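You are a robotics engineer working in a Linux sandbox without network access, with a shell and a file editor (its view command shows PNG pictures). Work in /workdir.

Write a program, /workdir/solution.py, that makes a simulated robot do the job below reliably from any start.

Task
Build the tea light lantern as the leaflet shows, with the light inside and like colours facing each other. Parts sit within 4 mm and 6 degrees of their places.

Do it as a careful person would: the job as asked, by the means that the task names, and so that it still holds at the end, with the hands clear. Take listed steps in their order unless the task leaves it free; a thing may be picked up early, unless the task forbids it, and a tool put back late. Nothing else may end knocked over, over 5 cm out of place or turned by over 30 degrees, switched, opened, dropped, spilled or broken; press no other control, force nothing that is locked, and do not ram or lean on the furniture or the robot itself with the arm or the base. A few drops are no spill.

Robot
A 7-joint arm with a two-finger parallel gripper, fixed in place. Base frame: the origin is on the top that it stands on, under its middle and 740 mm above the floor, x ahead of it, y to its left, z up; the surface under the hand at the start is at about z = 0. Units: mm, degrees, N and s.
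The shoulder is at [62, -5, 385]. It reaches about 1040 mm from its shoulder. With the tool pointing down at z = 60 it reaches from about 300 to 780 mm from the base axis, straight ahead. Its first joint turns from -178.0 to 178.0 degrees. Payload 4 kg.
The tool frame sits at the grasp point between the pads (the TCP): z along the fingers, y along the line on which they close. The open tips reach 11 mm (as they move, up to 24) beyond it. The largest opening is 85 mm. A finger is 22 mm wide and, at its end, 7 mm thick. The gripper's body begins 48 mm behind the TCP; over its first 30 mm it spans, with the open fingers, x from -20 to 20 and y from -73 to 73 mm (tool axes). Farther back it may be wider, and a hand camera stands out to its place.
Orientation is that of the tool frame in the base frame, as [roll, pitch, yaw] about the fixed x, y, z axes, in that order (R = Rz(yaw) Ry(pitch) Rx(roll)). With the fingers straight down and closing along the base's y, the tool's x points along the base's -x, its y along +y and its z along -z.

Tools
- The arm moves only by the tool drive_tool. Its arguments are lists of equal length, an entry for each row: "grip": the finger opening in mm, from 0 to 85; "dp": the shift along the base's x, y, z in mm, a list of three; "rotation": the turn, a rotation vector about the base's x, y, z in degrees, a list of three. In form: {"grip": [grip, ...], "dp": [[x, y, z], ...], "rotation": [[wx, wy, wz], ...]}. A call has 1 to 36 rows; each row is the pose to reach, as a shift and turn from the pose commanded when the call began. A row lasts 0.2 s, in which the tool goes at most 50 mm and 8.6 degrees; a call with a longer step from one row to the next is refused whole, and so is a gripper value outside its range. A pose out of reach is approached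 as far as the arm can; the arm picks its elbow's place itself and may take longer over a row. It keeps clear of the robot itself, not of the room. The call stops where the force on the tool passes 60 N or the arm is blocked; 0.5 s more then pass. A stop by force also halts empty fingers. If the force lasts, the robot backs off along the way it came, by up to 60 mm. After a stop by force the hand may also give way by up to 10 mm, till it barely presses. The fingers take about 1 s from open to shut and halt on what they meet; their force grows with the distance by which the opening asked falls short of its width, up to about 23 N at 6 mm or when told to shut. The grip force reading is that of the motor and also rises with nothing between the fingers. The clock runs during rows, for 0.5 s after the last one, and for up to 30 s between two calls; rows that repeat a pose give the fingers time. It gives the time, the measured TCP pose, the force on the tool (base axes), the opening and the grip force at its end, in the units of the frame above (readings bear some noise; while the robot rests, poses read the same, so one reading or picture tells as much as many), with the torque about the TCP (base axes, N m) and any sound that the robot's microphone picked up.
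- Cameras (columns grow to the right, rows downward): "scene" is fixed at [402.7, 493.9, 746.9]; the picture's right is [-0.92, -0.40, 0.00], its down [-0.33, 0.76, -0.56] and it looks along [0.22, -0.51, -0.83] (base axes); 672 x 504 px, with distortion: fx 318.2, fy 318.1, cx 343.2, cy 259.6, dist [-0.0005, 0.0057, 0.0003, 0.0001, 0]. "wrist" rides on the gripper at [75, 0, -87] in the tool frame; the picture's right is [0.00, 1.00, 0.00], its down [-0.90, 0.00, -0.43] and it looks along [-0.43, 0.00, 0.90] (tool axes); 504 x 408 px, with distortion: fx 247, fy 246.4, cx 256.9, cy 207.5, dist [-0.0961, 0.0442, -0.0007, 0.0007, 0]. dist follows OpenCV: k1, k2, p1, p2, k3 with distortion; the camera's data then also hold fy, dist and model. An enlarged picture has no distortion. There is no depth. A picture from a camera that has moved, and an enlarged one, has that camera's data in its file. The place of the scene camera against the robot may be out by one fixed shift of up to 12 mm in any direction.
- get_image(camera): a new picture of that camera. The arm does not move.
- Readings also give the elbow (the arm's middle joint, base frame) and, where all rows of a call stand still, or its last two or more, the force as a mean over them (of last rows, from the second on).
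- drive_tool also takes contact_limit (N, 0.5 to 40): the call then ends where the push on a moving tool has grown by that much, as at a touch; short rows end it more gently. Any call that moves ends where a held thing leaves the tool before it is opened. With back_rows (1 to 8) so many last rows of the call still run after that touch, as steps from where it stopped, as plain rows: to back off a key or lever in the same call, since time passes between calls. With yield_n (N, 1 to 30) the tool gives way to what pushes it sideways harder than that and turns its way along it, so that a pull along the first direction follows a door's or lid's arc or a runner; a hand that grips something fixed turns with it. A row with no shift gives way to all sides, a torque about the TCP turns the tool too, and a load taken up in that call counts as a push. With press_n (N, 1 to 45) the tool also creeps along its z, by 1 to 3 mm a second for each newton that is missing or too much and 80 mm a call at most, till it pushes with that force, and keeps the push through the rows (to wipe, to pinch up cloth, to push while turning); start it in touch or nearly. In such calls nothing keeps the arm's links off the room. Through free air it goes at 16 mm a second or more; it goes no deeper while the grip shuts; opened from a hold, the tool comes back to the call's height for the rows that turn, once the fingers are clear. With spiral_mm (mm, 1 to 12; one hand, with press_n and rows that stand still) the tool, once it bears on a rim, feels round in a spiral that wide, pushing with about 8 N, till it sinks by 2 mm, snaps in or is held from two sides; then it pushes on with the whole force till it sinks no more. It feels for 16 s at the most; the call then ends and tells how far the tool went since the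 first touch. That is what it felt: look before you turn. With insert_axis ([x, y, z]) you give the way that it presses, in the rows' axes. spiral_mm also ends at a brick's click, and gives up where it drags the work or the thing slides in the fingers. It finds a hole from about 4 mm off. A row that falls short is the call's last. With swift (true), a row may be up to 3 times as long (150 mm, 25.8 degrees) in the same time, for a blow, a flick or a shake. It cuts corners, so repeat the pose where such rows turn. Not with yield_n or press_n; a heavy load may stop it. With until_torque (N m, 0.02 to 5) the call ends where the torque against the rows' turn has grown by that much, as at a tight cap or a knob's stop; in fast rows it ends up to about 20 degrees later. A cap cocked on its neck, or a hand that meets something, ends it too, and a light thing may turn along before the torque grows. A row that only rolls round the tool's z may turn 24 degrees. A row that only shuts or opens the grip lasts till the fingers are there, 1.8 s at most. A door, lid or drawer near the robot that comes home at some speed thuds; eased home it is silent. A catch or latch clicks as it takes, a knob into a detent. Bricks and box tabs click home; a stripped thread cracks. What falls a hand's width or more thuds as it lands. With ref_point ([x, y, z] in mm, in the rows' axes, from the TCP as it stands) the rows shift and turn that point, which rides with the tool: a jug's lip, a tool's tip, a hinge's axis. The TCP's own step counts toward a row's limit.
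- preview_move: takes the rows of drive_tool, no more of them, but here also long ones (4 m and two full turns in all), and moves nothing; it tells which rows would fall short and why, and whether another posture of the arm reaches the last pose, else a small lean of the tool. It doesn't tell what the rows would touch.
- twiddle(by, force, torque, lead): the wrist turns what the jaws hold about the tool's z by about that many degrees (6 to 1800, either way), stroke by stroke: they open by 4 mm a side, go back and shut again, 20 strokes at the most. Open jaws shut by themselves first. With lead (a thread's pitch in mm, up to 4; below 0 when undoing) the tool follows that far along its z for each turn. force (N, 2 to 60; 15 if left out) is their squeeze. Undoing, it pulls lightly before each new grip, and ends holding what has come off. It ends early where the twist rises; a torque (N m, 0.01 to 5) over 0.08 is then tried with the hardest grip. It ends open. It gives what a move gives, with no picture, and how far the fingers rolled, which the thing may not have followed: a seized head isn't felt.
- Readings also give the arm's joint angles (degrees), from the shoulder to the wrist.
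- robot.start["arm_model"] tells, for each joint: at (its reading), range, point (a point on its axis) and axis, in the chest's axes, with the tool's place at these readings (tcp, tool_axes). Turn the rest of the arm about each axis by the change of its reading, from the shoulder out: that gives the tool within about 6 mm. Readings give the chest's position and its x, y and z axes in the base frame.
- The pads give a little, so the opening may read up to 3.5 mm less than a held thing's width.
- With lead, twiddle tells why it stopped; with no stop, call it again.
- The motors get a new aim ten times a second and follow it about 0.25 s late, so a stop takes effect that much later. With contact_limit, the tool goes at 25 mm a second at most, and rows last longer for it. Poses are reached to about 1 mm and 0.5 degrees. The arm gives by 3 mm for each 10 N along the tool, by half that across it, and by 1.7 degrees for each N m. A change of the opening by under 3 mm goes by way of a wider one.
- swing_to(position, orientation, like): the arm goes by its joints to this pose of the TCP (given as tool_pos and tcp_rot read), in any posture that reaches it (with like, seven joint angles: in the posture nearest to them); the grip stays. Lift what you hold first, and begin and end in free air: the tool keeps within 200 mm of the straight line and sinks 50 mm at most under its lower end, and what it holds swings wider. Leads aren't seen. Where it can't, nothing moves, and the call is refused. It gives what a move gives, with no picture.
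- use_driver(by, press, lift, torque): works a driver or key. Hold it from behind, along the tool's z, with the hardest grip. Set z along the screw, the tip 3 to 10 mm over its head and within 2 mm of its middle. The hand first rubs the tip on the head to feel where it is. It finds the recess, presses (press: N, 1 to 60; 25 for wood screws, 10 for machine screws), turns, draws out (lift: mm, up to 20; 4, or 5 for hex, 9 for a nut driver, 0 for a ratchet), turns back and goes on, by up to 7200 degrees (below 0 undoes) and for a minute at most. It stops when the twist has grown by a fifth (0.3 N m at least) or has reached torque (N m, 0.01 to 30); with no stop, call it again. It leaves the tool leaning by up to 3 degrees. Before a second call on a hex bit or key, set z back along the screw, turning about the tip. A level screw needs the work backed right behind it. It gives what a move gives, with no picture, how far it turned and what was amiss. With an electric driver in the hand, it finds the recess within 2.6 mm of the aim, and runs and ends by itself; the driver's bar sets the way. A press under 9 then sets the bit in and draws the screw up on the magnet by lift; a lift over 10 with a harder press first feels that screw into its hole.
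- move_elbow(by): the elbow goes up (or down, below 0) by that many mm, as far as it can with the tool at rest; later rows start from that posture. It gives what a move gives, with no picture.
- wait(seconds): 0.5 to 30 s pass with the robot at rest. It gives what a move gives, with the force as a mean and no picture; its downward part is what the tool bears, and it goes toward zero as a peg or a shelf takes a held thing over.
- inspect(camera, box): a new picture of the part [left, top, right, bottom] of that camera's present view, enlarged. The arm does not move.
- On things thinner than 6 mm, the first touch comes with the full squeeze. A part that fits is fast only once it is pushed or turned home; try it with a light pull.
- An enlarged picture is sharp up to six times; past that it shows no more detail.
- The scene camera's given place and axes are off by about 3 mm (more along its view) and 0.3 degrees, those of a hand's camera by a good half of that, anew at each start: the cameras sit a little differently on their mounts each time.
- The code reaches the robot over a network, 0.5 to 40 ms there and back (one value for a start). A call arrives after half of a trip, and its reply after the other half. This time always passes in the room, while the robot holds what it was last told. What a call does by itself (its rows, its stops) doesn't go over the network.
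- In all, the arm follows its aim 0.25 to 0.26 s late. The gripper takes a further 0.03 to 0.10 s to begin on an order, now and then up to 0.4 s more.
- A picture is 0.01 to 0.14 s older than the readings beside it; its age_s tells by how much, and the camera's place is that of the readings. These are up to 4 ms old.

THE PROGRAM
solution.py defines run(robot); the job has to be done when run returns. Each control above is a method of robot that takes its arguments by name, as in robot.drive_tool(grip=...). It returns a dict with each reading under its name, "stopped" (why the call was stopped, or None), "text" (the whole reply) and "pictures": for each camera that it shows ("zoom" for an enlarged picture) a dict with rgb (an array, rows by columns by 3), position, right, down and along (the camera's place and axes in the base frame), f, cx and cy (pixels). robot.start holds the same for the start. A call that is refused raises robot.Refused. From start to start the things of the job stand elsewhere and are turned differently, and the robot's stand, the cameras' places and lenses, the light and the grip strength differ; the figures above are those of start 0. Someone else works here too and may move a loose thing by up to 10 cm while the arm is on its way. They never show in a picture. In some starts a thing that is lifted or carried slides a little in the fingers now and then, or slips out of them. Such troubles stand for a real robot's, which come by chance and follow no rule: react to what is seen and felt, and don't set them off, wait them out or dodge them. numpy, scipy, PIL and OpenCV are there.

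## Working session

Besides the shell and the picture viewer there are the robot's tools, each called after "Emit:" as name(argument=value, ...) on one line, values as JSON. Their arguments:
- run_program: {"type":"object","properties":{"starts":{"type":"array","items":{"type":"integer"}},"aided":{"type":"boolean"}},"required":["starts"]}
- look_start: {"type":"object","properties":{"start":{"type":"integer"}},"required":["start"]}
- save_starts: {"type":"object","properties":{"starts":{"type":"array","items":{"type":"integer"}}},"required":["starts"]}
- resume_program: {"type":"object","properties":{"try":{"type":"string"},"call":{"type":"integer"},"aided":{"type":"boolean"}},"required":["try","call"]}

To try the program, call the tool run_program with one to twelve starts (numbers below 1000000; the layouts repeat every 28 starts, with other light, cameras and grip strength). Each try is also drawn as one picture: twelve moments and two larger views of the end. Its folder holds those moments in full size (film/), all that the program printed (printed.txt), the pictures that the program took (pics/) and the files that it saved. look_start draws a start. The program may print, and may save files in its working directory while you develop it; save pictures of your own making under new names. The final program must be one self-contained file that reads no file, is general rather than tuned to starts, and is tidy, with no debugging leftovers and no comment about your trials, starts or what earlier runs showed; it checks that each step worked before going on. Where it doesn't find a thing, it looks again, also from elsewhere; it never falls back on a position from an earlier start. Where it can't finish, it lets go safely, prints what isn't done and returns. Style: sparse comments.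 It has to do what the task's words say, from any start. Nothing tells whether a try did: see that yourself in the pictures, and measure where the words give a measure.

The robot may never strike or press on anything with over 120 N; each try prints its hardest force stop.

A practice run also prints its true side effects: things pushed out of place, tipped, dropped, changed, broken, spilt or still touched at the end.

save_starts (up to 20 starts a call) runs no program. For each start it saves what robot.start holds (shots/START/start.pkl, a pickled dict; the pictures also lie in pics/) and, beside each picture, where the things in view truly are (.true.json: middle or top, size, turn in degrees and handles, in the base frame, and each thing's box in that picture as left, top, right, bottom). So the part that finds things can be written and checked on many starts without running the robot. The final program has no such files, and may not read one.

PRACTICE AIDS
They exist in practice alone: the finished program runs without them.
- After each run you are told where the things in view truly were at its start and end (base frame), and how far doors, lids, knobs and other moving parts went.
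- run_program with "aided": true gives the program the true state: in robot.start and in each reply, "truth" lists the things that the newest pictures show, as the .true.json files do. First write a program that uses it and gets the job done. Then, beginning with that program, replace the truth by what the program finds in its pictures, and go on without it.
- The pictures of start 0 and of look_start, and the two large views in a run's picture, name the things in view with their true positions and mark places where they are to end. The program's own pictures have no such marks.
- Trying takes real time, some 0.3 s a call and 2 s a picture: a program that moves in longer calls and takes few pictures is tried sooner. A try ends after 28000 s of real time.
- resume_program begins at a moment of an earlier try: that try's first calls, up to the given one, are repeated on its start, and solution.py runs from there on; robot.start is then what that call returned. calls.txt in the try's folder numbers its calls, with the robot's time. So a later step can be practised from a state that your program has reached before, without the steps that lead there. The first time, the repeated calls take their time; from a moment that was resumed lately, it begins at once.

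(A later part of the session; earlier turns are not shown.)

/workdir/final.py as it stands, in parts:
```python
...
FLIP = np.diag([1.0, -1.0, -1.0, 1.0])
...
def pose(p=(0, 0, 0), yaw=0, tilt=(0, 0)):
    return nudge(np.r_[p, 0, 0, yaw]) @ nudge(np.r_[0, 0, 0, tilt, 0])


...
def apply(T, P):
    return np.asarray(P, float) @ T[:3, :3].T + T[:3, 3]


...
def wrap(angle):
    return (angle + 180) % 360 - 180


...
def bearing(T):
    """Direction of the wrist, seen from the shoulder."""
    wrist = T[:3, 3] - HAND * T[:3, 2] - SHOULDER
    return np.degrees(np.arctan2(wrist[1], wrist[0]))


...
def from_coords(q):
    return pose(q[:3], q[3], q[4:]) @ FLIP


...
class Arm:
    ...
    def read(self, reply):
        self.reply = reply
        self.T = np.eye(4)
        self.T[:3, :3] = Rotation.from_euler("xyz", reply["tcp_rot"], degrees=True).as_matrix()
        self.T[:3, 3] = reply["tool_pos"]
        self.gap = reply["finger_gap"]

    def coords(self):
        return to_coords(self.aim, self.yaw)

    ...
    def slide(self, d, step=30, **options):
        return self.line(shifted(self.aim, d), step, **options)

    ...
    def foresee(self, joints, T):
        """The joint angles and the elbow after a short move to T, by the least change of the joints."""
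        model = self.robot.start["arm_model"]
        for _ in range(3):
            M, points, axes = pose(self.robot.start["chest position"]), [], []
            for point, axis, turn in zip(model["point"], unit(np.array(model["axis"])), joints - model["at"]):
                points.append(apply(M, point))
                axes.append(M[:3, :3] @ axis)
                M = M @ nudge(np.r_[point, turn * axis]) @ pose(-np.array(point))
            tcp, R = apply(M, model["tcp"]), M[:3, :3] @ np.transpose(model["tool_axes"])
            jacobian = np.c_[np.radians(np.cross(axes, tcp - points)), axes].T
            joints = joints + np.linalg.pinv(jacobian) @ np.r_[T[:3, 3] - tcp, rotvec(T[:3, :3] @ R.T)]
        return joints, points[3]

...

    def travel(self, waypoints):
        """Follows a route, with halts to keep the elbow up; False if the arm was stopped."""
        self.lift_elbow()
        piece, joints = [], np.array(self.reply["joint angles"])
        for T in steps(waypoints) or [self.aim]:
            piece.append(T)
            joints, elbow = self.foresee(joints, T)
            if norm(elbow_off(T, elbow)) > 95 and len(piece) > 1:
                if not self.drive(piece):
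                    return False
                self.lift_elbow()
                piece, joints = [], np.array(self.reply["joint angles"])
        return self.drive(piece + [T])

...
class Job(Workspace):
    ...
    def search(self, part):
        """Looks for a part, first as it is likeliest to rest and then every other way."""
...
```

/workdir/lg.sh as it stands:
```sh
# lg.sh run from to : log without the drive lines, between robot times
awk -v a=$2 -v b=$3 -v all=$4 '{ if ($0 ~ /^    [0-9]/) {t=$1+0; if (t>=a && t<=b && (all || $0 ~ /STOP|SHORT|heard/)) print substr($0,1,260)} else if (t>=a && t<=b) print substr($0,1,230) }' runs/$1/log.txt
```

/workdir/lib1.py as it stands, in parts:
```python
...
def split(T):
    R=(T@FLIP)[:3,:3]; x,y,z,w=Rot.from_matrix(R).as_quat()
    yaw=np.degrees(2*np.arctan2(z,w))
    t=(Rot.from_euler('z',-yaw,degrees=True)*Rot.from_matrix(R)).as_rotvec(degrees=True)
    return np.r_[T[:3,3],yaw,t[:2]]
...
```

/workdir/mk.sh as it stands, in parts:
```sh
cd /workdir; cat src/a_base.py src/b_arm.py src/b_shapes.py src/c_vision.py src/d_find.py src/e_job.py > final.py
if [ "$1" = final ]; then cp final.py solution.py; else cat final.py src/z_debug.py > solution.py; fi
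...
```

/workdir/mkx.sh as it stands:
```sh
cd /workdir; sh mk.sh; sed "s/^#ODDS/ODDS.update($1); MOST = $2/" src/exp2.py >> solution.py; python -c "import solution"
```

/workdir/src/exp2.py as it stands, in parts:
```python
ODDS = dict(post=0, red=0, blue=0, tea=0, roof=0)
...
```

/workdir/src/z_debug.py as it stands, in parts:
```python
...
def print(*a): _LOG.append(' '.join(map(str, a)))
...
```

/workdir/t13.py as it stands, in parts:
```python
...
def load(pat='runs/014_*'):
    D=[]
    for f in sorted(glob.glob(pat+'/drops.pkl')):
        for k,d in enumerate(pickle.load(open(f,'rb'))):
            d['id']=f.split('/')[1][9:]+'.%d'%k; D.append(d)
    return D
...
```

View /workdir/runs/022_start36/film.png

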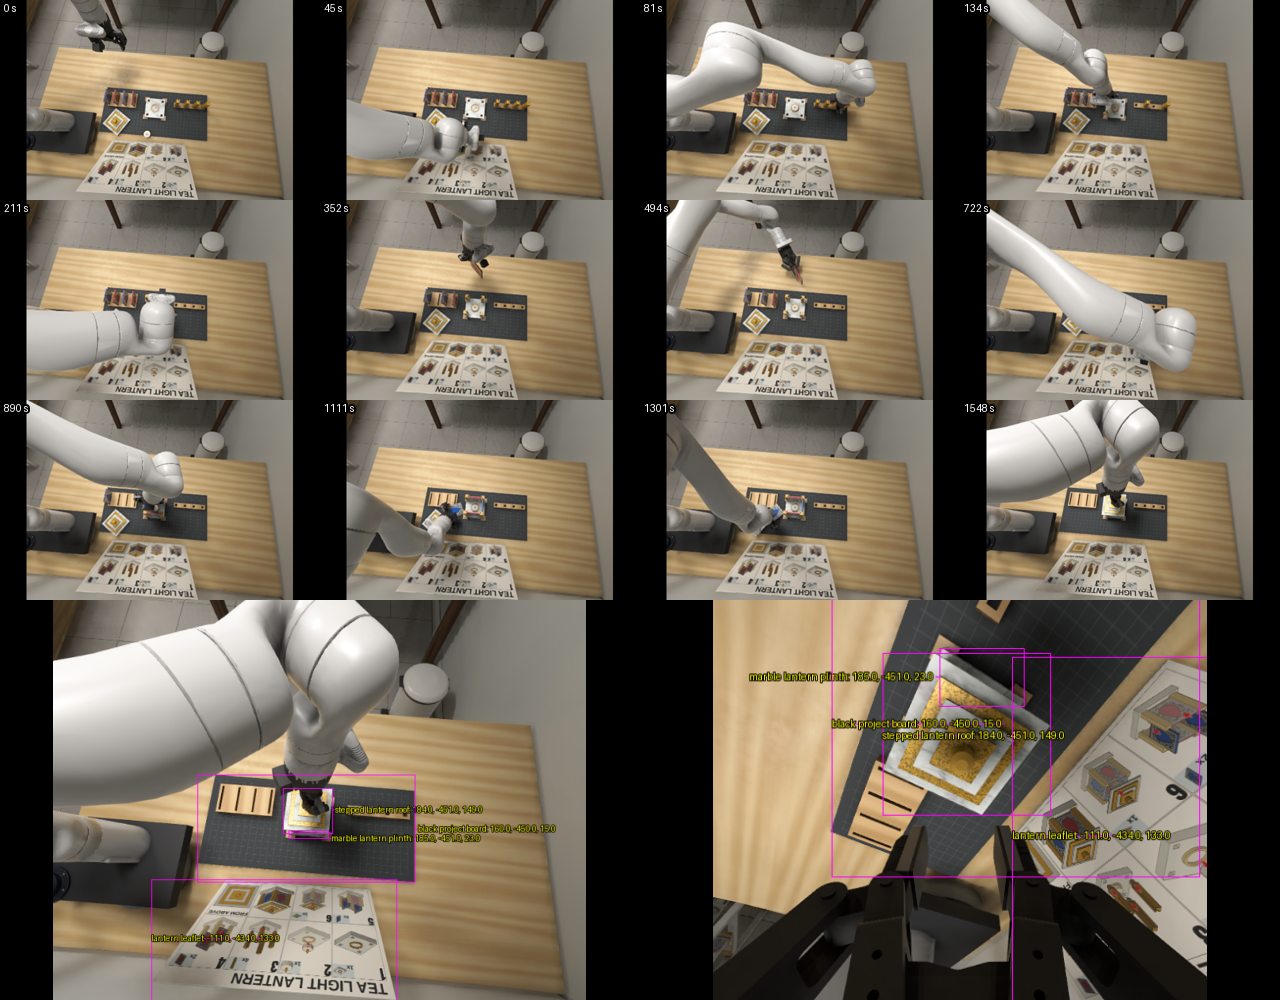

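```bash
cd /workdir; sh lg.sh 022_start36 1150 1548 1 | cut -c1-220 | tail -130; grep -c shove runs/022_*/log.txt
```

```text
    1386.1 grip [ 407.68 -425.94   17.72] err [-0.48  1.14  0.78] F [0.83, 0.71, 1.93] g 73.4  [ -25   79    6   62 -141  -71   39] el [ 430 -182  461]  
    1387.8 follow [ 407.68 -425.94   20.72] err [-0.88  0.24 -0.12] F [0.0, 0.1, 0.3] g 73.4  [ -26   79    6   62 -141  -71   39] el [ 434 -183  466]  
    1390.4 follow [ 407.68 -425.94   65.72] err [-0.58  0.84  0.48] F [0.5, -0.2, -0.7] g 73.4 15 [ -26   74    6   65 -140  -73   40] el [ 419 -181  503]  
  @201 1390.4 blue gauge<take q 0.89 [ 373.45 -448.82   50.31] K [ -1. 189.  50.] yaw -55.3 tilt 90.4 moved [-0.22 -0.4  -0.84] ERR [-0.55  0.18  0.31] -55.0 90
# carry 1390.4 call 695
    1395.5 travel [ 184.43 -425.19  250.73] err [0.67 0.59 0.17] F [-0.4, 0.7, -0.8] g 73.4  [ -96   65  -48   56 -158 -109  145] el [  12 -379  562]  
  @202 1395.5 blue gauge<carry q 0.87 [ 185.1  -407.73  210.35] K [-42.   0. 210.] yaw -0.2 tilt 1.3 moved [-0.17  0.62  0.47] ERR [0.1  0.27 0.35] 0.0 1
# lower 1395.5 call 697
    1397.6 follow [ 183.79 -425.56  226.44] err [-1.09  0.76  0.06] F [-0.1, -0.5, -0.4] g 73.4 5 [ -97   66  -48   59 -157 -104  145] el [   8 -379  563]  
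    1398.5 follow [ 184.8  -425.81  226.47] err [-0.6   0.91 -0.17] F [0.0, -0.3, -0.4] g 73.4 5 [ -96   66  -48   58 -157 -105  146] el [   9 -382  558]  
    1399.5 follow [ 184.8  -425.7   226.68] err [-0.5   0.4   0.42] F [-0.6, -0.6, -0.2] g 73.4 5 [ -97   66  -48   59 -157 -104  145] el [   8 -378  559]  
    1400.4 follow [ 185.18 -425.59  226.36] err [-0.58  0.19  0.44] F [0.1, 0.0, 0.0] g 73.4 5 [ -96   66  -48   58 -157 -105  146] el [  10 -380  557]  
    1402.1 follow [ 185.18 -425.59  222.3 ] err [-0.58  0.69  0.  ] F [0.2, 0.5, -0.5] g 73.4 4 [ -96   67  -48   58 -156 -105  146] el [   8 -378  552] STOP stopped in row 5: the force on the tool changed by as much a 
  @203 1402.1 blue gauge<lower q 0.87 [ 184.93 -408.79  181.19] K [-41.   0. 181.] yaw -0.0 tilt 0.3 moved [ 0.42 -0.05 -0.27] ERR [-0.07  0.21  0.19] 0.0 0
    1406.8 follow [ 185.18 -425.59  150.8 ] err [-0.28  0.59  0.  ] F [0.0, 0.2, -0.7] g 73.4 7 [ -96   73  -47   60 -153  -99  146] el [   9 -397  512]  
  @204 1406.8 blue gauge<lower q 0.89 [ 185.08 -409.17  109.68] K [-41.   0. 110.] yaw 0.1 tilt 0.7 moved [-0.16 -0.35 -0.03] ERR [ 0.08 -0.17 -0.32] 0.0 0
    1408.5 grip [ 185.18 -425.59  150.8 ] err [-0.38  0.59  0.  ] F [-0.03, -0.12, 0.07] g 85.5  [ -96   73  -47   60 -153  -99  146] el [   9 -397  512]  
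    1409.9 follow [ 185.4  -425.59  230.8 ] err [-0.8   0.49  0.3 ] F [0.8, 0.1, -0.1] g 85.5  [ -97   67  -49   58 -156 -106  145] el [   9 -379  557]  
# seated blue panel 1409.9 call 707
# search blue panel 1409.9 call 707
    1414.8 travel [ 140.41 -414.65  262.  ] err [-0.71  0.65  0.2 ] F [-0.3, -0.1, 0.5] g 85.5  [-107   30  -40  103 -156  -55   64] el [ -11 -199  750]  
    1418.7 travel [ 175.99 -437.76  262.  ] err [-1.09  0.66  0.4 ] F [-0.3, 0.5, 0.6] g 85.5  [-103   35  -43   97 -153  -59  119] el [  -2 -231  731]  
    1422.1 travel [ 198.23 -452.2   262.  ] err [-0.63  0.6   0.4 ] F [0.0, 0.3, -0.1] g 85.5  [-100   38  -44   93 -151  -61  155] el [   9 -248  720]  
    1426.8 travel [ 218.96 -403.38  262.  ] err [-2.36 -3.72  0.  ] F [0.7, -0.2, -0.5] g 85.5  [-104   86 -119  100 -100 -117  175] el [ -61 -402  422]  ['out of reach, approached as far as the arm can: row 10 (row 10: 
    1428.4 travel [ 216.6 -405.6  262.2] err [0. 0. 0.] F [0.4, -0.7, -0.3] g 85.5  [-105   86 -119  100 -100 -117  175] el [ -61 -401  421] SHORT ['out of reach, approached as far as the arm can: row 1 (row 1: joint 6, 
    1429.4 follow [ 218.1 -403.9  292.3] err [0. 0. 0.] F [0.0, 0.5, -0.5] g 85.5  [-104   82 -120   98 -103 -118  175] el [ -57 -399  448] SHORT ['out of reach, approached as far as the arm can: row 2 (row 2: joint 6, 7
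    1431.0 travel [ 217.6 -402.9  291.7] err [0. 0. 0.] F [-0.1, 0.0, 0.2] g 85.5  [-104   82 -120   98 -103 -118  175] el [ -55 -399  447] SHORT ['out of reach, approached as far as the arm can: row 1 (row 1: joint 6, 7
    1431.9 follow [ 218.3 -401.1  311.1] err [0. 0. 0.] F [-0.1, -0.5, -0.3] g 85.5  [-104   79 -120   97 -105 -118  175] el [ -57 -398  468] SHORT ['out of reach, approached as far as the arm can: row 2 (row 2: joint 6,
    1433.5 travel [ 218.  -400.   310.3] err [0. 0. 0.] F [0.2, -0.6, 0.3] g 85.5  [-105   79 -120   97 -105 -117  175] el [ -57 -398  468] SHORT ['out of reach, approached as far as the arm can: row 1 (row 1: joint 6, 7
    1434.5 follow [ 219.3 -398.   330.2] err [0. 0. 0.] F [0.3, -0.2, 0.2] g 85.5  [-104   77 -121   95 -107 -118  175] el [ -56 -390  486] SHORT ['out of reach, approached as far as the arm can: row 2 (row 2: joint 6, 7
# FALSE go
  @205 1434.5 blue skin72 q 0.40 [ 183.73 -406.2    81.89] K [-44.  -1.  82.] yaw -0.7 tilt 5.4 moved [ -1.35   2.96 -37.61] ERR [-0.27  2.8  -0.11] -1.0 0
  @206 1434.5 blue variant q 0.80 [ 183.47 -409.47   82.  ] K [-41.  -1.  82.] yaw -178.4 tilt 1.0 moved [-0.26 -3.27  0.11] ERR [-0.53 -0.47 -0.  ] -1.0 0
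# review 1434.5 call 726
    1441.7 travel [ 216.7 -398.2  328.9] err [0. 0. 0.] F [-0.6, 0.3, -0.1] g 85.5  [-105   77 -121   96 -107 -118  175] el [ -59 -394  484] SHORT ['out of reach, approached as far as the arm can: row 1 (row 1: joint 6, 
    1442.4 follow [ 217.4 -396.7  338.5] err [0. 0. 0.] F [0.3, 0.2, -0.6] g 85.5  [-105   75 -120   95 -108 -117  175] el [ -58 -387  499] SHORT ['out of reach, approached as far as the arm can: row 1 (row 1: joint 6, 7
    1444.0 travel [ 215.4 -396.7  336.9] err [0. 0. 0.] F [-0.9, 0.3, -0.1] g 85.5  [-105   75 -120   96 -108 -117  175] el [ -62 -387  495] SHORT ['out of reach, approached as far as the arm can: row 1 (row 1: joint 6, 
    1444.8 follow [ 216.3 -395.6  346.6] err [0. 0. 0.] F [-0.1, 1.0, -1.2] g 85.5  [-105   74 -121   95 -109 -118  175] el [ -59 -388  503] SHORT ['out of reach, approached as far as the arm can: row 1 (row 1: joint 6, 
    1446.4 travel [ 214.5 -395.8  345.2] err [0. 0. 0.] F [0.0, 0.6, 0.0] g 85.5  [-105   74 -121   95 -109 -118  176] el [ -60 -385  506] SHORT ['out of reach, approached as far as the arm can: row 1 (row 1: joint 6, 7 
    1447.1 follow [ 215.1 -394.6  354.9] err [0. 0. 0.] F [0.2, 0.5, 0.0] g 85.5  [-105   73 -121   94 -110 -118  175] el [ -59 -384  510] SHORT ['out of reach, approached as far as the arm can: row 1 (row 1: joint 6, 7 
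# FALSE go
    1448.8 travel [ 213.2 -395.7  352.1] err [0. 0. 0.] F [0.9, -0.2, 0.4] g 85.5  [-106   74 -121   95 -109 -118  175] el [ -62 -384  510] SHORT ['out of reach, approached as far as the arm can: row 1 (row 1: joint 6, 7
    1449.5 follow [ 214.4 -394.3  362.5] err [0. 0. 0.] F [0.1, -0.7, 0.6] g 85.5  [-105   72 -121   94 -110 -118  175] el [ -59 -381  518] SHORT ['out of reach, approached as far as the arm can: row 1 (row 1: joint 6, 7
    1451.2 travel [ 212.4 -394.2  360.3] err [0. 0. 0.] F [0.0, -0.7, 0.0] g 85.5  [-106   73 -121   94 -110 -118  175] el [ -63 -382  515] SHORT ['out of reach, approached as far as the arm can: row 1 (row 1: joint 6, 7
    1451.9 follow [ 213.2 -393.   369.4] err [0. 0. 0.] F [0.1, -0.5, 0.1] g 85.5  [-106   71 -121   94 -111 -118  175] el [ -64 -376  524] SHORT ['out of reach, approached as far as the arm can: row 1 (row 1: joint 6, 7
    1453.5 travel [ 211.2 -393.1  366.5] err [0. 0. 0.] F [-0.4, -0.1, -0.4] g 85.5  [-106   71 -121   94 -111 -117  175] el [ -65 -376  524] SHORT ['out of reach, approached as far as the arm can: row 1 (row 1: joint 6,
    1454.3 follow [ 211.9 -391.4  376.2] err [0. 0. 0.] F [-0.1, -0.5, 0.5] g 85.5  [-106   70 -121   93 -112 -118  175] el [ -63 -372  531] SHORT ['out of reach, approached as far as the arm can: row 1 (row 1: joint 6, 
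# FALSE go
    1456.0 travel [ 209.3 -392.5  373.4] err [0. 0. 0.] F [-1.3, -0.3, -0.5] g 85.5  [-107   70 -121   93 -112 -118  175] el [ -66 -374  531] SHORT ['out of reach, approached as far as the arm can: row 1 (row 1: joint 6,
    1456.7 follow [ 211.  -390.9  383. ] err [0. 0. 0.] F [0.1, 0.2, -0.3] g 85.5  [-106   69 -122   92 -112 -118  176] el [ -65 -371  540] SHORT ['out of reach, approached as far as the arm can: row 1 (row 1: joint 6, 7
    1459.1 travel [ 209.2 -391.8  380.3] err [0. 0. 0.] F [0.4, 0.0, 0.0] g 85.5  [-107   70 -122   93 -112 -118  175] el [ -66 -375  535] SHORT ['out of reach, approached as far as the arm can: row 1 (row 1: joint 6, 7 
    1460.6 follow [ 209.2 -389.2  388.7] err [0. 0. 0.] F [-0.8, -0.5, 0.1] g 85.5  [-107   69 -122   92 -113 -118  175] el [ -68 -369  542] SHORT ['out of reach, approached as far as the arm can: row 1 (row 1: joint 6, 
    1462.2 travel [ 207.5 -390.5  384.4] err [0. 0. 0.] F [1.0, 0.5, -0.8] g 85.5  [-107   69 -122   93 -112 -118  175] el [ -70 -373  539] SHORT ['out of reach, approached as far as the arm can: row 1 (row 1: joint 6, 7
    1463.0 follow [ 208.5 -389.3  394.1] err [0. 0. 0.] F [1.1, -0.2, -0.3] g 85.5  [-107   68 -122   92 -113 -118  175] el [ -70 -371  548] SHORT ['out of reach, approached as far as the arm can: row 1 (row 1: joint 6, 
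# FALSE go
    1464.6 travel [ 206.3 -389.6  390.8] err [0. 0. 0.] F [-1.6, 0.1, 0.2] g 85.5  [-108   68 -122   93 -113 -118  175] el [ -72 -369  541] SHORT ['out of reach, approached as far as the arm can: row 1 (row 1: joint 6, 7
    1465.4 follow [ 206.6 -388.2  399.9] err [0. 0. 0.] F [-0.5, 0.0, -0.3] g 85.5  [-107   67 -123   92 -114 -118  175] el [ -71 -364  551] SHORT ['out of reach, approached as far as the arm can: row 1 (row 1: joint 6, 
    1467.0 travel [ 205.1 -389.3  396.2] err [0. 0. 0.] F [-0.4, 0.1, 0.5] g 85.5  [-108   68 -122   92 -113 -118  175] el [ -72 -368  550] SHORT ['out of reach, approached as far as the arm can: row 1 (row 1: joint 6, 7
    1467.8 follow [ 206.3 -387.7  405.5] err [0. 0. 0.] F [0.9, -0.1, -0.7] g 85.5  [-108   66 -122   91 -114 -118  176] el [ -70 -359  562] SHORT ['out of reach, approached as far as the arm can: row 1 (row 1: joint 6, 
    1469.4 travel [ 204.4 -388.1  401.7] err [0. 0. 0.] F [0.6, -0.7, -0.6] g 85.5  [-108   67 -122   92 -114 -118  176] el [ -73 -361  554] SHORT ['out of reach, approached as far as the arm can: row 1 (row 1: joint 6, 
    1470.1 follow [ 205.1 -386.4  410.7] err [0. 0. 0.] F [-0.5, -0.3, -0.2] g 85.5  [-108   66 -122   91 -115 -118  175] el [ -73 -360  565] SHORT ['out of reach, approached as far as the arm can: row 1 (row 1: joint 6,
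# FALSE go
    1471.8 travel [ 203.5 -387.5  406. ] err [0. 0. 0.] F [-0.3, 0.1, 0.9] g 85.5  [-108   66 -122   92 -114 -117  175] el [ -74 -356  558] SHORT ['out of reach, approached as far as the arm can: row 1 (row 1: joint 6, 7
    1472.5 follow [ 204.8 -385.5  415.1] err [0. 0. 0.] F [-0.5, -0.4, 0.1] g 85.5  [-108   65 -122   90 -115 -118  175] el [ -72 -359  566] SHORT ['out of reach, approached as far as the arm can: row 1 (row 1: joint 6, 
    1474.1 travel [ 202.7 -386.5  411.4] err [0. 0. 0.] F [1.0, 0.6, 0.1] g 85.5  [-108   66 -122   91 -115 -118  176] el [ -75 -356  564] SHORT ['out of reach, approached as far as the arm can: row 1 (row 1: joint 6, 7 
    1474.9 follow [ 204.3 -384.6  420.4] err [0. 0. 0.] F [0.8, -0.3, 0.1] g 85.5  [-108   64 -123   90 -115 -118  175] el [ -76 -352  572] SHORT ['out of reach, approached as far as the arm can: row 1 (row 1: joint 6, 7
    1476.5 travel [ 202.4 -385.8  416.2] err [0. 0. 0.] F [0.5, 0.3, 0.5] g 85.5  [-109   65 -123   91 -115 -117  175] el [ -76 -355  570] SHORT ['out of reach, approached as far as the arm can: row 1 (row 1: joint 6, 7 
    1477.2 follow [ 202.9 -384.   425. ] err [0. 0. 0.] F [0.2, -0.7, -0.5] g 85.5  [-109   64 -123   90 -116 -118  175] el [ -77 -351  576] SHORT ['out of reach, approached as far as the arm can: row 1 (row 1: joint 6, 
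# FALSE go
    1478.9 travel [ 200.3 -386.1  416. ] err [0. 0. 0.] F [0.1, -0.7, 0.4] g 85.5  [-109   65 -123   91 -115 -117  175] el [ -77 -351  567] SHORT ['out of reach, approached as far as the arm can: row 1 (row 1: joint 6, 7
    1479.7 follow [ 201.3 -384.   425.5] err [0. 0. 0.] F [0.8, -0.8, 0.4] g 85.5  [-109   64 -123   90 -116 -118  175] el [ -76 -352  574] SHORT ['out of reach, approached as far as the arm can: row 1 (row 1: joint 6, 7
    1481.3 travel [ 197.8 -386.4  416.3] err [0. 0. 0.] F [0.1, -0.7, -0.7] g 85.5  [-110   65 -123   91 -115 -117  175] el [ -83 -353  570] SHORT ['out of reach, approached as far as the arm can: row 1 (row 1: joint 6, 
    1482.0 follow [ 199.  -385.1  425.7] err [0. 0. 0.] F [0.3, -0.2, -0.6] g 85.5  [-110   64 -123   90 -116 -118  176] el [ -81 -349  577] SHORT ['out of reach, approached as far as the arm can: row 1 (row 1: joint 6, 
    1483.7 travel [ 196.6 -386.5  415.9] err [0. 0. 0.] F [-0.9, 0.1, -0.1] g 85.5  [-110   65 -123   92 -115 -117  175] el [ -86 -350  570] SHORT ['out of reach, approached as far as the arm can: row 1 (row 1: joint 6, 
    1484.4 follow [ 197.8 -385.   425.5] err [0. 0. 0.] F [-0.3, 1.3, -0.5] g 85.5  [-110   64 -123   90 -116 -118  176] el [ -79 -349  574] SHORT ['out of reach, approached as far as the arm can: row 1 (row 1: joint 6, 
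# FALSE go
    1486.1 travel [ 195.  -387.5  416.8] err [0. 0. 0.] F [0.8, 0.1, -0.5] g 85.5  [-110   65 -123   91 -115 -118  176] el [ -82 -350  564] SHORT ['out of reach, approached as far as the arm can: row 1 (row 1: joint 6, 7
    1486.8 follow [ 195.3 -385.5  425.8] err [0. 0. 0.] F [-0.1, 0.0, -0.8] g 85.5  [-110   64 -124   91 -115 -118  175] el [ -87 -349  575] SHORT ['out of reach, approached as far as the arm can: row 1 (row 1: joint 6, 
    1488.5 travel [ 193.7 -387.4  416.9] err [0. 0. 0.] F [0.7, -0.2, 0.3] g 85.5  [-110   65 -124   92 -115 -117  175] el [ -88 -350  566] SHORT ['out of reach, approached as far as the arm can: row 1 (row 1: joint 6, 7
    1489.2 follow [ 194.5 -385.8  425.9] err [0. 0. 0.] F [0.2, -0.4, -0.2] g 85.5  [-110   64 -124   91 -115 -118  176] el [ -85 -350  572] SHORT ['out of reach, approached as far as the arm can: row 1 (row 1: joint 6, 
    1490.8 travel [ 193.2 -386.9  420.8] err [0. 0. 0.] F [-1.0, 0.4, 1.1] g 85.5  [-110   65 -124   91 -115 -117  176] el [ -86 -353  569] SHORT ['out of reach, approached as far as the arm can: row 1 (row 1: joint 6, 7
    1491.5 follow [ 193.9 -385.1  430.4] err [0. 0. 0.] F [-0.6, 0.1, 0.2] g 85.5  [-110   64 -124   91 -116 -118  175] el [ -85 -343  579] SHORT ['out of reach, approached as far as the arm can: row 1 (row 1: joint 6, 7
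# FALSE go
    1493.2 travel [ 191.4 -386.5  420.8] err [0. 0. 0.] F [0.5, -0.2, 0.6] g 85.5  [-111   64 -124   92 -115 -117  176] el [ -89 -347  571] SHORT ['out of reach, approached as far as the arm can: row 1 (row 1: joint 6, 7
    1494.0 follow [ 192.1 -384.7  430.5] err [0. 0. 0.] F [-0.6, -0.1, 0.0] g 85.5  [-111   64 -124   91 -116 -117  175] el [ -90 -344  578] SHORT ['out of reach, approached as far as the arm can: row 1 (row 1: joint 6, 
    1495.6 travel [ 190.7 -387.   420.6] err [0. 0. 0.] F [0.0, -0.1, -0.1] g 85.5  [-112   65 -124   92 -115 -117  176] el [ -93 -346  569] SHORT ['out of reach, approached as far as the arm can: row 1 (row 1: joint 6, 
    1496.3 follow [ 191.2 -385.2  429.3] err [0. 0. 0.] F [0.1, 0.8, -0.4] g 85.5  [-111   64 -124   91 -116 -117  176] el [ -88 -344  575] SHORT ['out of reach, approached as far as the arm can: row 1 (row 1: joint 6, 7
    1498.0 travel [ 188.9 -387.4  420.6] err [0. 0. 0.] F [-0.4, 0.1, 0.1] g 85.5  [-111   65 -125   92 -115 -118  175] el [ -91 -348  564] SHORT ['out of reach, approached as far as the arm can: row 1 (row 1: joint 6, 7
    1498.7 follow [ 189.9 -385.1  429.4] err [0. 0. 0.] F [0.7, -0.3, -0.6] g 85.5  [-111   64 -125   92 -115 -118  175] el [ -89 -344  574] SHORT ['out of reach, approached as far as the arm can: row 1 (row 1: joint 6, 
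# FALSE go
    1500.4 travel [ 188.  -387.5  420.2] err [0. 0. 0.] F [-0.4, 0.0, -0.2] g 85.5  [-112   65 -125   92 -115 -117  176] el [ -94 -350  562] SHORT ['out of reach, approached as far as the arm can: row 1 (row 1: joint 6, 
    1501.1 follow [ 188.9 -385.5  428.9] err [0. 0. 0.] F [-0.2, -0.4, 0.1] g 85.5  [-111   64 -125   92 -115 -118  175] el [ -94 -345  574] SHORT ['out of reach, approached as far as the arm can: row 1 (row 1: joint 6, 
    1502.8 travel [ 187.4 -387.9  420.4] err [0. 0. 0.] F [-0.2, 0.5, 0.0] g 85.5  [-112   65 -125   92 -115 -117  176] el [ -98 -346  565] SHORT ['out of reach, approached as far as the arm can: row 1 (row 1: joint 6, 7
    1503.5 follow [ 188.2 -386.1  428.8] err [0. 0. 0.] F [0.0, -0.1, 0.0] g 85.5  [-112   64 -125   91 -115 -118  175] el [ -94 -343  573] SHORT ['out of reach, approached as far as the arm can: row 1 (row 1: joint 6, 7
    1505.1 travel [ 186.4 -387.9  420. ] err [0. 0. 0.] F [-0.5, 0.0, -0.4] g 85.5  [-112   65 -124   92 -115 -117  176] el [ -96 -344  566] SHORT ['out of reach, approached as far as the arm can: row 1 (row 1: joint 6, 
    1505.8 follow [ 186.9 -386.   428.4] err [0. 0. 0.] F [0.6, -0.5, 0.3] g 85.5  [-112   64 -125   91 -115 -117  175] el [ -95 -342  572] SHORT ['out of reach, approached as far as the arm can: row 1 (row 1: joint 6, 7
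# FALSE go
# fit roof 1505.8 call 807
# PLAN 8 std [-1. -0. 57.] lean 10>10 goal [  1.  -0. 149.] [0. 0. 1.] entry 8
    1508.0 travel [ 168.8  -357.87  377.84] err [-0.2   0.07  0.36] F [-0.7, -0.1, 0.1] g 43.0  [-119   60 -116  102 -121 -106  161] el [-128 -311  600]  
    1510.5 travel [ 150.69 -329.75  327.27] err [-0.89  1.15  0.23] F [-0.8, 0.8, -0.2] g 43.0  [-128   43  -95  111 -133  -80  159] el [-122 -216  697]  
    1512.8 travel [ 132.59 -301.62  276.71] err [-0.29  0.52  0.79] F [0.0, 0.0, 0.7] g 43.0  [-126   31  -74  118 -143  -63  158] el [ -72 -165  749]  
    1515.5 travel [ 114.49 -273.49  226.14] err [-0.59  0.59  0.16] F [-0.2, -0.6, 0.2] g 43.0  [-118   27  -55  125 -149  -49  152] el [ -36 -164  763]  
    1518.4 travel [  87.33 -231.3   150.29] err [-0.63  0.7   0.71] F [0.5, 0.7, 0.0] g 43.0  [-110   32  -33  135 -150  -30  139] el [ -23 -208  743]  
  @208 1519.9 roof see<approach q 1.00 [  80.84 -227.04   33.24] K [-223. -104.   33.] yaw 54.8 tilt 0.5 moved [-6.38  3.62  0.2 ] ERR [-0.16 -0.04  0.24] -35.0 0
# descend roof 1519.9 call 819
    1522.7 follow [  81.27 -228.32  114.59] err [-0.67  1.22  0.91] F [-0.4, -0.1, -0.6] g 43.0 5 [ -99   36  -16  138 -156  -18  146] el [  18 -238  726]  
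    1525.4 follow [  81.34 -228.32   67.59] err [-0.24  0.42  1.31] F [0.4, 0.4, 1.0] g 43.0 5 [ -94   44   -9  138 -143   -8  134] el [  35 -292  686]  
  @209 1525.4 roof see<descend q 1.00 [  81.27 -227.     32.94] K [-223. -103.   33.] yaw 54.8 tilt 0.3 moved [ 0.43  0.04 -0.3 ] ERR [ 0.27  0.   -0.06] -35.0 0
    1526.8 follow [  81.45 -227.95   63.89] err [-0.15  1.05  0.91] F [-1.1, 0.1, -1.3] g 43.0 5 [ -94   45   -9  138 -143   -8  134] el [  38 -296  683]  
# take roof 1526.8 call 823
    1528.9 grip [  81.45 -227.95   63.89] err [-0.05  0.55  1.11] F [-0.03, 0.08, -0.4] g 20.2  [ -94   45   -9  138 -142   -8  134] el [  38 -299  681]  
    1531.4 follow [  81.45 -227.95  108.89] err [-0.35  0.35  0.91] F [-1.0, 0.3, -0.1] g 20.2 15 [-102   38  -21  137 -146  -20  136] el [  -4 -250  721]  
  @210 1531.4 roof gauge<take q 0.98 [  81.19 -226.7    77.71] K [-224. -104.   78.] yaw 54.9 tilt 0.1 moved [ 0.09  0.28 -0.03] ERR [ 0.19  0.3  -0.29] -35.0 0
# carry 1531.4 call 826
    1534.4 travel [ 111.   -291.9   228.89] err [-0.3   1.6  -0.39] F [0.9, -0.4, -0.5] g 20.2  [-119   32  -54  119 -152  -55  144] el [ -54 -185  745]  
    1538.2 travel [ 184.88 -451.78  217.27] err [-1.18  0.58  1.63] F [-0.6, 0.4, -0.6] g 20.2  [-101   50  -51   86 -142  -73  162] el [  -6 -313  658]  
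  @211 1538.2 roof gauge<carry q 0.89 [ 183.44 -450.46  186.79] K [  0.  -1. 187.] yaw 89.7 tilt 0.3 moved [ 0.05  0.2  -0.01] ERR [ 0.44  0.54 -0.21] 0.0 0
# lower 1538.2 call 831
    1540.4 follow [ 185.87 -452.48  191.66] err [0.13 0.28 0.94] F [0.5, 0.0, -0.4] g 20.2 5 [-100   52  -49   87 -140  -71  162] el [  -3 -327  644]  
    1541.4 follow [ 185.   -452.19  192.07] err [-0.2   0.49  0.73] F [0.6, 0.7, -0.5] g 20.2 5 [-100   52  -49   88 -140  -70  161] el [  -4 -323  648]  
    1543.7 follow [ 185.   -452.19  180.07] err [-0.7   0.69  1.03] F [0.6, -0.4, -0.1] g 20.2 4 [-100   53  -49   88 -139  -69  161] el [  -4 -327  641]  
  @212 1543.7 roof gauge<lower q 1.00 [ 184.12 -450.87  148.6 ] K [  1.  -1. 149.] yaw 90.2 tilt 0.2 moved [ 0.13 -0.21 -0.39] ERR [ 0.12  0.13 -0.4 ] 0.0 0
    1545.5 grip [ 185.   -452.19  180.07] err [-0.7   0.69  1.03] F [0.14, 0.05, 0.11] g 35.5  [-100   53  -49   88 -139  -69  160] el [  -4 -327  641]  
    1546.8 follow [ 184.66 -452.38  260.07] err [-0.26  0.78  0.53] F [0.0, 0.6, 0.1] g 35.5  [-102   49  -56   83 -142  -80  162] el [ -17 -304  664]  
# seated roof 1546.8 call 837
  @213 1546.8 plinth see_plinth<seated q 0.15 [ 184.35 -452.06   23.18] K [ 2. -0. 23.] yaw -90.2 tilt 0.0 moved [-0.12 -1.08 -0.  ] ERR [-0.65 -1.06  0.18] 90.0 0
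  @214 1546.8 roof see<seated q 1.00 [ 183.96 -451.22  149.25] K [  1.  -1. 149.] yaw 90.1 tilt 0.3 moved [-0.52 -0.24  0.07] ERR [-0.04 -0.22  0.25] 0.0 0
The lantern is built.
# leave 1546.8 call 839
runs/022_start12/log.txt:1
runs/022_start2/log.txt:1
runs/022_start36/log.txt:3
runs/022_start43/log.txt:0
```

```bash
cd /workdir; cat > t33.py <<'E'
import re,glob,sys
import numpy as np
for f in sorted(glob.glob('runs/0*/log.txt')):
    prev=None; out=[]
    L=open(f).read().split('\n')
    for i,l in enumerate(L):
        m=re.search(r'\[([-\d ]+)\] el \[',l)
        if m:
            j=np.array(m.group(1).split(),int)
            fl = j[5]<0 and abs(j[4])>90
            if prev is not None and fl!=prev: out.append((l.split()[0],bool(fl)))
            prev=fl
    n=sum('SHORT' in l for l in L)
    if out or n: print(f,out,'short',n)
E
python t33.py; grep -n "swing_to" -r *.py src src_v1 | head
```

```text
runs/016_start0/log.txt [] short 4
runs/022_start36/log.txt [('1369.5', True)] short 60
```

```bash
cd /workdir; sh lg.sh 022_start36 1290 1387 1 | cut -c1-220 | tail -60; python - <<'E'
import pickle,glob
s=pickle.load(open(sorted(glob.glob('shots/*/start.pkl'))[0],'rb'))
print(s['arm_model']['range'], s['joint angles'])
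for f in sorted(glob.glob('shots/*/start.pkl')):
    s=pickle.load(open(f,'rb')); print(f, s['joint angles'])
E
```

```text
    1290.7 travel [ 104.57 -311.04  114.22] err [-0.37 -0.26  0.38] F [-0.9, 0.6, -0.6] g 85.0  [-73  39  23 126 -42  33 -96] el [ 131 -256  710]  
  @191 1290.7 blue see<approach q 0.95 [ 143.7  -327.34   25.36] K [-123.  -41.   25.] yaw -127.4 tilt 80.8 moved [-0.4   0.41  1.16] ERR [-0.3   0.66  0.36] -136.0 80
# descend blue panel 1290.7 call 643
    1293.1 follow [ 109.54 -305.57   81.14] err [ 0.06  0.47 -0.24] F [-0.5, 0.6, 0.1] g 85.0 5 [-75  43  18 127 -47  26 -91] el [ 128 -284  692]  
    1294.0 follow [ 109.28 -306.01   81.51] err [ 0.42  0.71 -0.31] F [-1.3, -0.1, 0.1] g 85.0 5 [-75  43  18 127 -47  26 -91] el [ 128 -284  692]  
    1295.0 follow [ 108.97 -306.33   81.7 ] err [0.03 0.13 0.1 ] F [-0.2, -0.5, 0.4] g 85.0 5 [-74  44  19 126 -47  27 -93] el [ 136 -281  687]  
    1295.9 follow [ 109.08 -306.11   81.53] err [-0.18  0.21  0.27] F [0.4, 0.4, 0.4] g 85.0 5 [-76  43  17 127 -46  26 -92] el [ 126 -280  689]  
    1298.7 follow [ 114.84 -300.5    35.22] err [-0.34  0.3  -0.22] F [0.3, 0.1, 0.2] g 85.0 5 [-81  50   8 127 -54  17 -85] el [ 105 -318  654]  
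  @192 1298.7 blue see<descend q 0.92 [ 143.81 -327.46   25.18] K [-123.  -41.   25.] yaw -127.0 tilt 81.3 moved [ 0.11 -0.12 -0.17] ERR [-0.19  0.54  0.18] -136.0 80
    1300.0 follow [ 115.36 -300.47   33.69] err [-0.76  0.67 -0.39] F [0.2, 0.4, 0.0] g 85.0 5 [-80  51   9 127 -54  17 -86] el [ 111 -322  654]  
    1301.0 follow [ 115.82 -300.67   33.18] err [-0.12 -0.23  0.12] F [0.6, -0.2, -0.2] g 85.0 5 [-79  51  10 126 -53  19 -87] el [ 115 -320  652]  
    1301.9 follow [ 115.62 -300.22   32.67] err [-0.22  0.62  0.53] F [0.2, 0.8, -1.1] g 85.0 5 [-80  51   9 127 -54  17 -86] el [ 110 -324  651]  
    1304.3 follow [ 116.29 -299.56   27.27] err [-0.39  0.66  0.03] F [0.2, -0.5, 0.5] g 85.0 3 [-81  52   7 127 -55  16 -85] el [ 104 -328  646] STOP stopped in row 9: the force on the tool changed by as much a 
    1305.2 follow [ 115.81 -300.03   31.13] err [-0.11  1.03  0.07] F [-0.2, 0.9, 0.5] g 85.0  [-81  51   8 127 -54  17 -85] el [ 107 -325  648]  
# take blue panel 1305.2 call 654
    1307.1 grip [ 115.81 -300.03   31.13] err [-0.31  0.93  0.27] F [-0.36, -0.13, 0.5] g 73.8  [-81  51   8 127 -54  17 -85] el [ 106 -325  651]  
    1308.9 follow [ 115.81 -300.03   34.13] err [-0.21  1.13  0.27] F [0.5, -0.1, 0.3] g 73.8  [-80  51   9 127 -54  18 -86] el [ 111 -322  653]  
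    1311.4 follow [ 115.81 -300.03   79.13] err [-0.51  1.13  0.07] F [-0.3, 0.2, 0.5] g 73.8 15 [-74  44  17 128 -48  26 -92] el [ 134 -285  688]  
  @193 1311.4 blue gauge<take q 0.81 [ 144.77 -327.75   72.86] K [-122.  -40.   73.] yaw -126.8 tilt 80.9 moved [ 0.67 -0.98 -0.18] ERR [-0.23  0.25 -0.14] -136.0 80
# carry 1311.4 call 658
    1317.8 travel [ 342.1  -472.68   43.44] err [-0.1  -0.72 -0.54] F [0.0, 0.4, -0.4] g 73.8  [-43  60  19  84 -10  38 -85] el [ 326 -256  594]  
  @194 1317.8 blue gauge<carry q 0.79 [ 374.51 -451.32   30.03] K [  1. 190.  30.] yaw -55.2 tilt 89.6 moved [-0.27 -0.25  0.1 ] ERR [-0.49 -0.32  1.03] -55.0 89
# lower 1317.8 call 660
    1319.8 follow [ 342.48 -471.59   20.14] err [-0.78  0.09 -0.84] F [0.1, -0.2, 0.1] g 73.8 5 [-43  63  18  85 -10  35 -86] el [ 330 -262  574]  
    1320.7 follow [ 342.87 -472.07   20.33] err [-0.27  0.47 -0.43] F [0.7, 0.1, 0.4] g 73.8 5 [-43  63  18  84 -10  35 -86] el [ 328 -262  579]  
    1321.7 follow [ 342.77 -472.51   20.13] err [-0.57  0.01 -0.03] F [0.4, 1.1, -0.5] g 73.8 5 [-43  63  18  84  -9  36 -86] el [ 330 -261  576]  
    1323.3 follow [ 342.77 -472.51   17.4 ] err [-1.07  1.51  0.  ] F [-0.8, 1.0, 1.6] g 73.8 4 [-43  63  18  84 -10  35 -86] el [ 330 -261  572] STOP stopped in row 5: the force on the tool changed by as much a 
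  @195 1323.3 blue gauge<lower q 0.78 [ 373.95 -449.08    3.83] K [ -1. 189.   4.] yaw -54.9 tilt 90.2 moved [-0.01 -0.24 -0.22] ERR [-0.05 -1.08 -0.17] -55.0 90
    1324.8 grip [ 342.77 -472.51   17.4 ] err [-0.97  1.31 -0.1 ] F [-0.01, 0.17, 0.15] g 85.3  [-43  63  18  84 -10  35 -86] el [ 330 -261  575]  
    1326.1 follow [ 342.97 -472.81   97.4 ] err [-0.77  0.51  0.6 ] F [0.5, -0.1, -0.3] g 85.3  [-42  55  20  85  -8  43 -85] el [ 313 -232  626]  
# seated blue panel 1326.1 call 667
# search blue panel 1326.1 call 667
    1327.5 travel [ 333.15 -468.07  195.83] err [-0.75  1.07  0.37] F [0.6, -0.1, -0.1] g 85.3  [-50  44  18  84 -15  55 -84] el [ 245 -226  689]  
    1331.1 travel [ 399.74 -485.96  195.83] err [-1.14  0.26 -0.53] F [0.4, -0.4, 0.1] g 85.3  [-59  50  -7  70   6  61  -4] el [ 220 -277  658]  
    1334.2 travel [ 405.33 -422.57  195.83] err [-0.63  0.57 -0.43] F [0.2, 0.3, -1.3] g 85.3  [-67  48 -30  82  26  58  68] el [ 174 -287  671]  
    1336.5 travel [ 405.8  -417.28  195.83] err [-0.1   0.68 -0.73] F [-0.3, 0.6, 0.5] g 85.3  [-61  45 -18  83  16  55  84] el [ 201 -262  686]  
  @196 1336.5 blue skin72 q 0.40 [ 373.51 -448.77    3.15] K [ -1. 189.   3.] yaw -53.7 tilt 90.8 moved [ -0.44   0.31 -50.18] ERR [-0.49  0.23  0.15] -55.0 90
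  @197 1336.5 blue variant q 0.85 [ 373.84 -448.8     1.86] K [ -1. 189.   2.] yaw -54.9 tilt 90.1 moved [ 0.33 -0.03 -1.29] ERR [-0.16  0.2  -1.14] -55.0 90
# FALSE seated/
# PLAN 210 w74s [ -0. -15.  90.] lean 50>40 goal [-41.  -0. 112.] [0. 0. 1.] entry 70
    1364.9 travel [ 406.79 -423.13  131.83] err [ 0.01  1.33 -0.03] F [0.7, 0.4, 0.8] g 85.3  [-15  49  34 114 -51  -2   0] el [370 -85 657]  
    1369.5 travel [ 407.26 -425.88  101.71] err [-0.76  0.58 -0.21] F [-0.3, -0.2, -0.5] g 85.3  [ -25   70    6   66 -141  -75   42] el [ 415 -177  527]  
  @199 1369.5 blue see<approach q 0.82 [ 374.43 -448.59    4.61] K [ -2. 190.   5.] yaw -55.2 tilt 88.9 moved [0.59 0.21 2.75] ERR [0.43 0.41 1.61] -55.0 90
# descend blue panel 1369.5 call 679
    1371.8 follow [ 408.09 -426.1    70.54] err [-0.69  0.1   0.36] F [0.3, -0.3, 0.1] g 85.3 5 [ -26   73    6   65 -141  -72   41] el [ 418 -181  507]  
    1374.6 follow [ 408.14 -426.17   23.54] err [-0.64  1.27 -0.14] F [0.5, -0.5, 0.6] g 85.3 5 [ -26   78    6   62 -141  -70   39] el [ 431 -182  467]  
  @200 1374.6 blue see<descend q 0.83 [ 374.23 -448.78    3.45] K [ -1. 189.   3.] yaw -55.2 tilt 89.8 moved [-0.2  -0.18 -1.16] ERR [0.23 0.22 0.45] -55.0 90
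    1375.8 follow [ 408.02 -426.85   18.64] err [-0.12  0.65  0.26] F [0.0, -0.1, 0.8] g 85.3 5 [ -25   80    7   61 -141  -71   39] el [ 430 -182  460]  
    1376.8 follow [ 407.7  -426.48   18.39] err [-0.    0.28  0.31] F [-0.2, 0.0, 0.5] g 85.3 5 [ -25   80    7   61 -141  -72   39] el [ 431 -184  458]  
    1377.7 follow [ 407.5  -426.1    18.26] err [0.3  1.2  0.34] F [-0.4, 0.1, -0.6] g 85.3 5 [ -25   80    7   61 -141  -72   39] el [ 431 -178  456]  
    1378.7 follow [ 407.25 -426.51   18.19] err [-0.45  1.41  0.41] F [-0.6, 0.4, 1.0] g 85.3 5 [ -25   80    7   61 -141  -71   39] el [ 432 -184  458]  
    1379.6 follow [ 407.59 -426.8    18.12] err [-0.79  0.5  -0.62] F [0.0, 0.4, 0.3] g 85.3 5 [ -25   80    7   61 -141  -71   39] el [ 432 -182  454]  
    1380.6 follow [ 407.93 -426.37   18.72] err [-0.13  0.07 -0.02] F [-0.3, -0.3, 1.4] g 85.3 5 [ -25   80    7   61 -141  -72   39] el [ 431 -182  460]  
    1381.5 follow [ 407.68 -425.93   18.59] err [-0.68  0.73 -0.09] F [1.1, 0.1, 0.3] g 85.3 5 [ -25   80    7   61 -141  -71   39] el [ 432 -182  461]  
    1383.3 follow [ 407.68 -425.94   15.3 ] err [-0.78  0.64 -0.  ] F [0.6, 0.7, 0.1] g 85.3 3 [ -25   80    6   61 -141  -71   39] el [ 433 -184  460] STOP stopped in row 6: the force on the tool changed by as much a 
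    1384.2 follow [ 407.68 -425.94   17.72] err [-0.58  0.64 -0.22] F [-0.2, 0.4, -0.2] g 85.3  [ -25   80    6   61 -141  -71   39] el [ 433 -180  459]  
# take blue panel 1384.2 call 691
    1386.1 grip [ 407.68 -425.94   17.72] err [-0.48  1.14  0.78] F [0.83, 0.71, 1.93] g 73.4  [ -25   79    6   62 -141  -71   39] el [ 430 -182  461]  
[[-175.0, 175.0], [-126.0, 126.0], [-175.0, 175.0], [2.0, 145.0], [-175.0, 175.0], [-117.0, 117.0], [-175.0, 175.0]] [19.6, 34.1, 50.8, 87.2, -27.2, 71.7, -144.9]
shots/0/start.pkl [19.6, 34.1, 50.8, 87.2, -27.2, 71.7, -144.9]
shots/1/start.pkl [-26.1, 38.6, -61.6, 87.3, 34.6, 74.9, 140.6]
shots/10/start.pkl [59.4, 27.2, -7.7, 95.1, 4.1, 58.0, 111.6]
shots/11/start.pkl [43.1, 32.1, -3.1, 86.4, 1.8, 61.6, 133.4]
shots/12/start.pkl [8.6, 34.0, 44.1, 88.2, -24.9, 67.9, -139.9]
shots/13/start.pkl [22.3, 33.2, 45.3, 88.6, -24.8, 68.6, -152.5]
shots/14/start.pkl [39.4, 27.2, -8.4, 83.8, 4.1, 69.4, 131.6]
shots/15/start.pkl [24.2, 36.3, 46.2, 92.0, -28.4, 64.0, -150.8]
shots/16/start.pkl [-46.1, 36.5, -78.9, 96.4, 36.7, 78.2, 141.1]
shots/17/start.pkl [27.6, 27.3, -14.4, 80.2, 6.8, 73.4, 137.5]
shots/18/start.pkl [60.0, 21.2, -7.5, 95.2, 3.0, 63.7, 111.7]
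shots/19/start.pkl [20.4, 36.5, 48.6, 83.3, -27.9, 72.7, -149.1]
shots/2/start.pkl [25.7, 31.8, 50.4, 83.9, -24.8, 75.8, -153.5]
shots/20/start.pkl [-29.4, 37.0, -53.3, 83.4, 30.0, 74.5, 153.7]
shots/21/start.pkl [23.3, 35.4, 52.4, 88.6, -29.1, 70.5, -146.1]
shots/22/start.pkl [42.4, 24.9, -8.5, 97.1, 4.2, 58.2, 127.7]
shots/23/start.pkl [70.6, 25.5, -3.5, 85.5, 1.6, 69.0, 105.6]
shots/24/start.pkl [23.0, 33.0, 52.6, 94.7, -28.1, 66.6, -143.3]
shots/25/start.pkl [62.8, 34.3, -5.9, 87.4, 3.9, 58.5, 110.3]
shots/26/start.pkl [11.2, 31.0, -28.7, 88.6, 15.9, 64.5, 136.6]
shots/27/start.pkl [37.9, 26.1, -9.1, 89.4, 4.4, 64.8, 132.1]
shots/3/start.pkl [74.5, 37.4, 4.2, 79.9, -2.9, 62.8, 110.1]
shots/4/start.pkl [24.4, 28.5, 52.1, 89.6, -23.1, 73.3, -149.0]
shots/5/start.pkl [-26.2, 21.3, 14.9, 108.6, -6.9, 51.0, -135.6]
shots/6/start.pkl [52.1, 35.5, -8.4, 86.5, 5.7, 58.4, 118.1]
shots/8/start.pkl [-47.7, 30.1, 4.3, 82.0, -2.3, 67.9, -127.6]
shots/9/start.pkl [-24.0, 41.6, -48.4, 91.0, 33.9, 63.0, 146.9]
```

```bash
cd /workdir; cp -r src src_v3; python - <<'E'
import re
p='src/b_arm.py'; s=open(p).read()
s=s.replace('''    def travel(self, waypoints):
''','''    def unwind(self):
        """Swings back to an easy posture, high up, when the wrist has flipped over or reached a stop."""
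        roll, bend, twist = self.reply["joint angles"][4:]
        if (bend < 0 and abs(roll) > 90) or abs(bend) > 115 or abs(twist) > 173:
            self.slide((0, 0, max(0, 420 - self.T[2, 3])))
            yaw = float(bearing(self.T))
            self.read(self.robot.swing_to(position=apply(pose(yaw=yaw), (500, 0, 420)).tolist(),
                                          orientation=[180, 0, wrap(yaw + 180)], like=[yaw, 25, 0, 80, 0, 75, 0]))
            self.aim, self.yaw = self.T.copy(), yaw

    def travel(self, waypoints):
''')
open(p,'w').write(s)
p='src/e_job.py'; s=open(p).read()
s=s.replace('''        for _ in range(3):
            load = max''','''        for _ in range(3):
            if not self.held:
                arm.unwind()
            load = max''')
open(p,'w').write(s)
E
python - <<'E'
import sys; sys.path.insert(0,'/workdir')
import os; os.system('cd /workdir; sh mk.sh')
from final import *
print(Rotation.from_matrix(from_coords(np.r_[0,0,0,30,0,0])[:3,:3]).as_euler('xyz',degrees=True))
print(FLIP)
import pickle
s=pickle.load(open('/workdir/shots/0/start.pkl','rb'))
class R: start=s
a=Arm(R()); print(a.yaw, a.coords(), bearing(a.T))
E
```

```text
1608 solution.py
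[180.   0.  30.]
[[ 1.  0.  0.  0.]
 [ 0. -1.  0.  0.]
 [ 0.  0. -1.  0.]
 [ 0.  0.  0.  1.]]
-155.97802335630516 [ 5.35500000e+02 -9.31000000e+01  3.19700000e+02 -1.80000000e+02
 -7.01670930e-15 -6.98723386e-31] -11.078023356305149
```

```bash
cd /workdir; sed -i 's/orientation=\[180, 0, wrap(yaw + 180)\]/orientation=[180, 0, yaw]/' src/b_arm.py
cat >> src/exp2.py <<'E'
_review = Job.review
def review(s):
    arm = s.arm
    if ODDS.get('flip') and not LAST.get('flipped'):
        LAST['flipped'] = 1
        arm.slide((0, 0, 420 - arm.T[2, 3])); j = arm.reply['joint angles']
        arm.read(s.robot.swing_to(position=arm.reply['tool_pos'], orientation=arm.reply['tcp_rot'], like=[*j[:4], wrap(j[4] + 180), -j[5], wrap(j[6] + 180)]))
        arm.aim = arm.T.copy(); print('!!! flipped', j, arm.reply['joint angles'], arm.reply['time']); arm.slide((0, 0, -150))
    return _review(s)
Job.review = review
E
sh mkx.sh "tea=1,roof=1,post=0.3,flip=1" 9
```

```text
1608 solution.py
```

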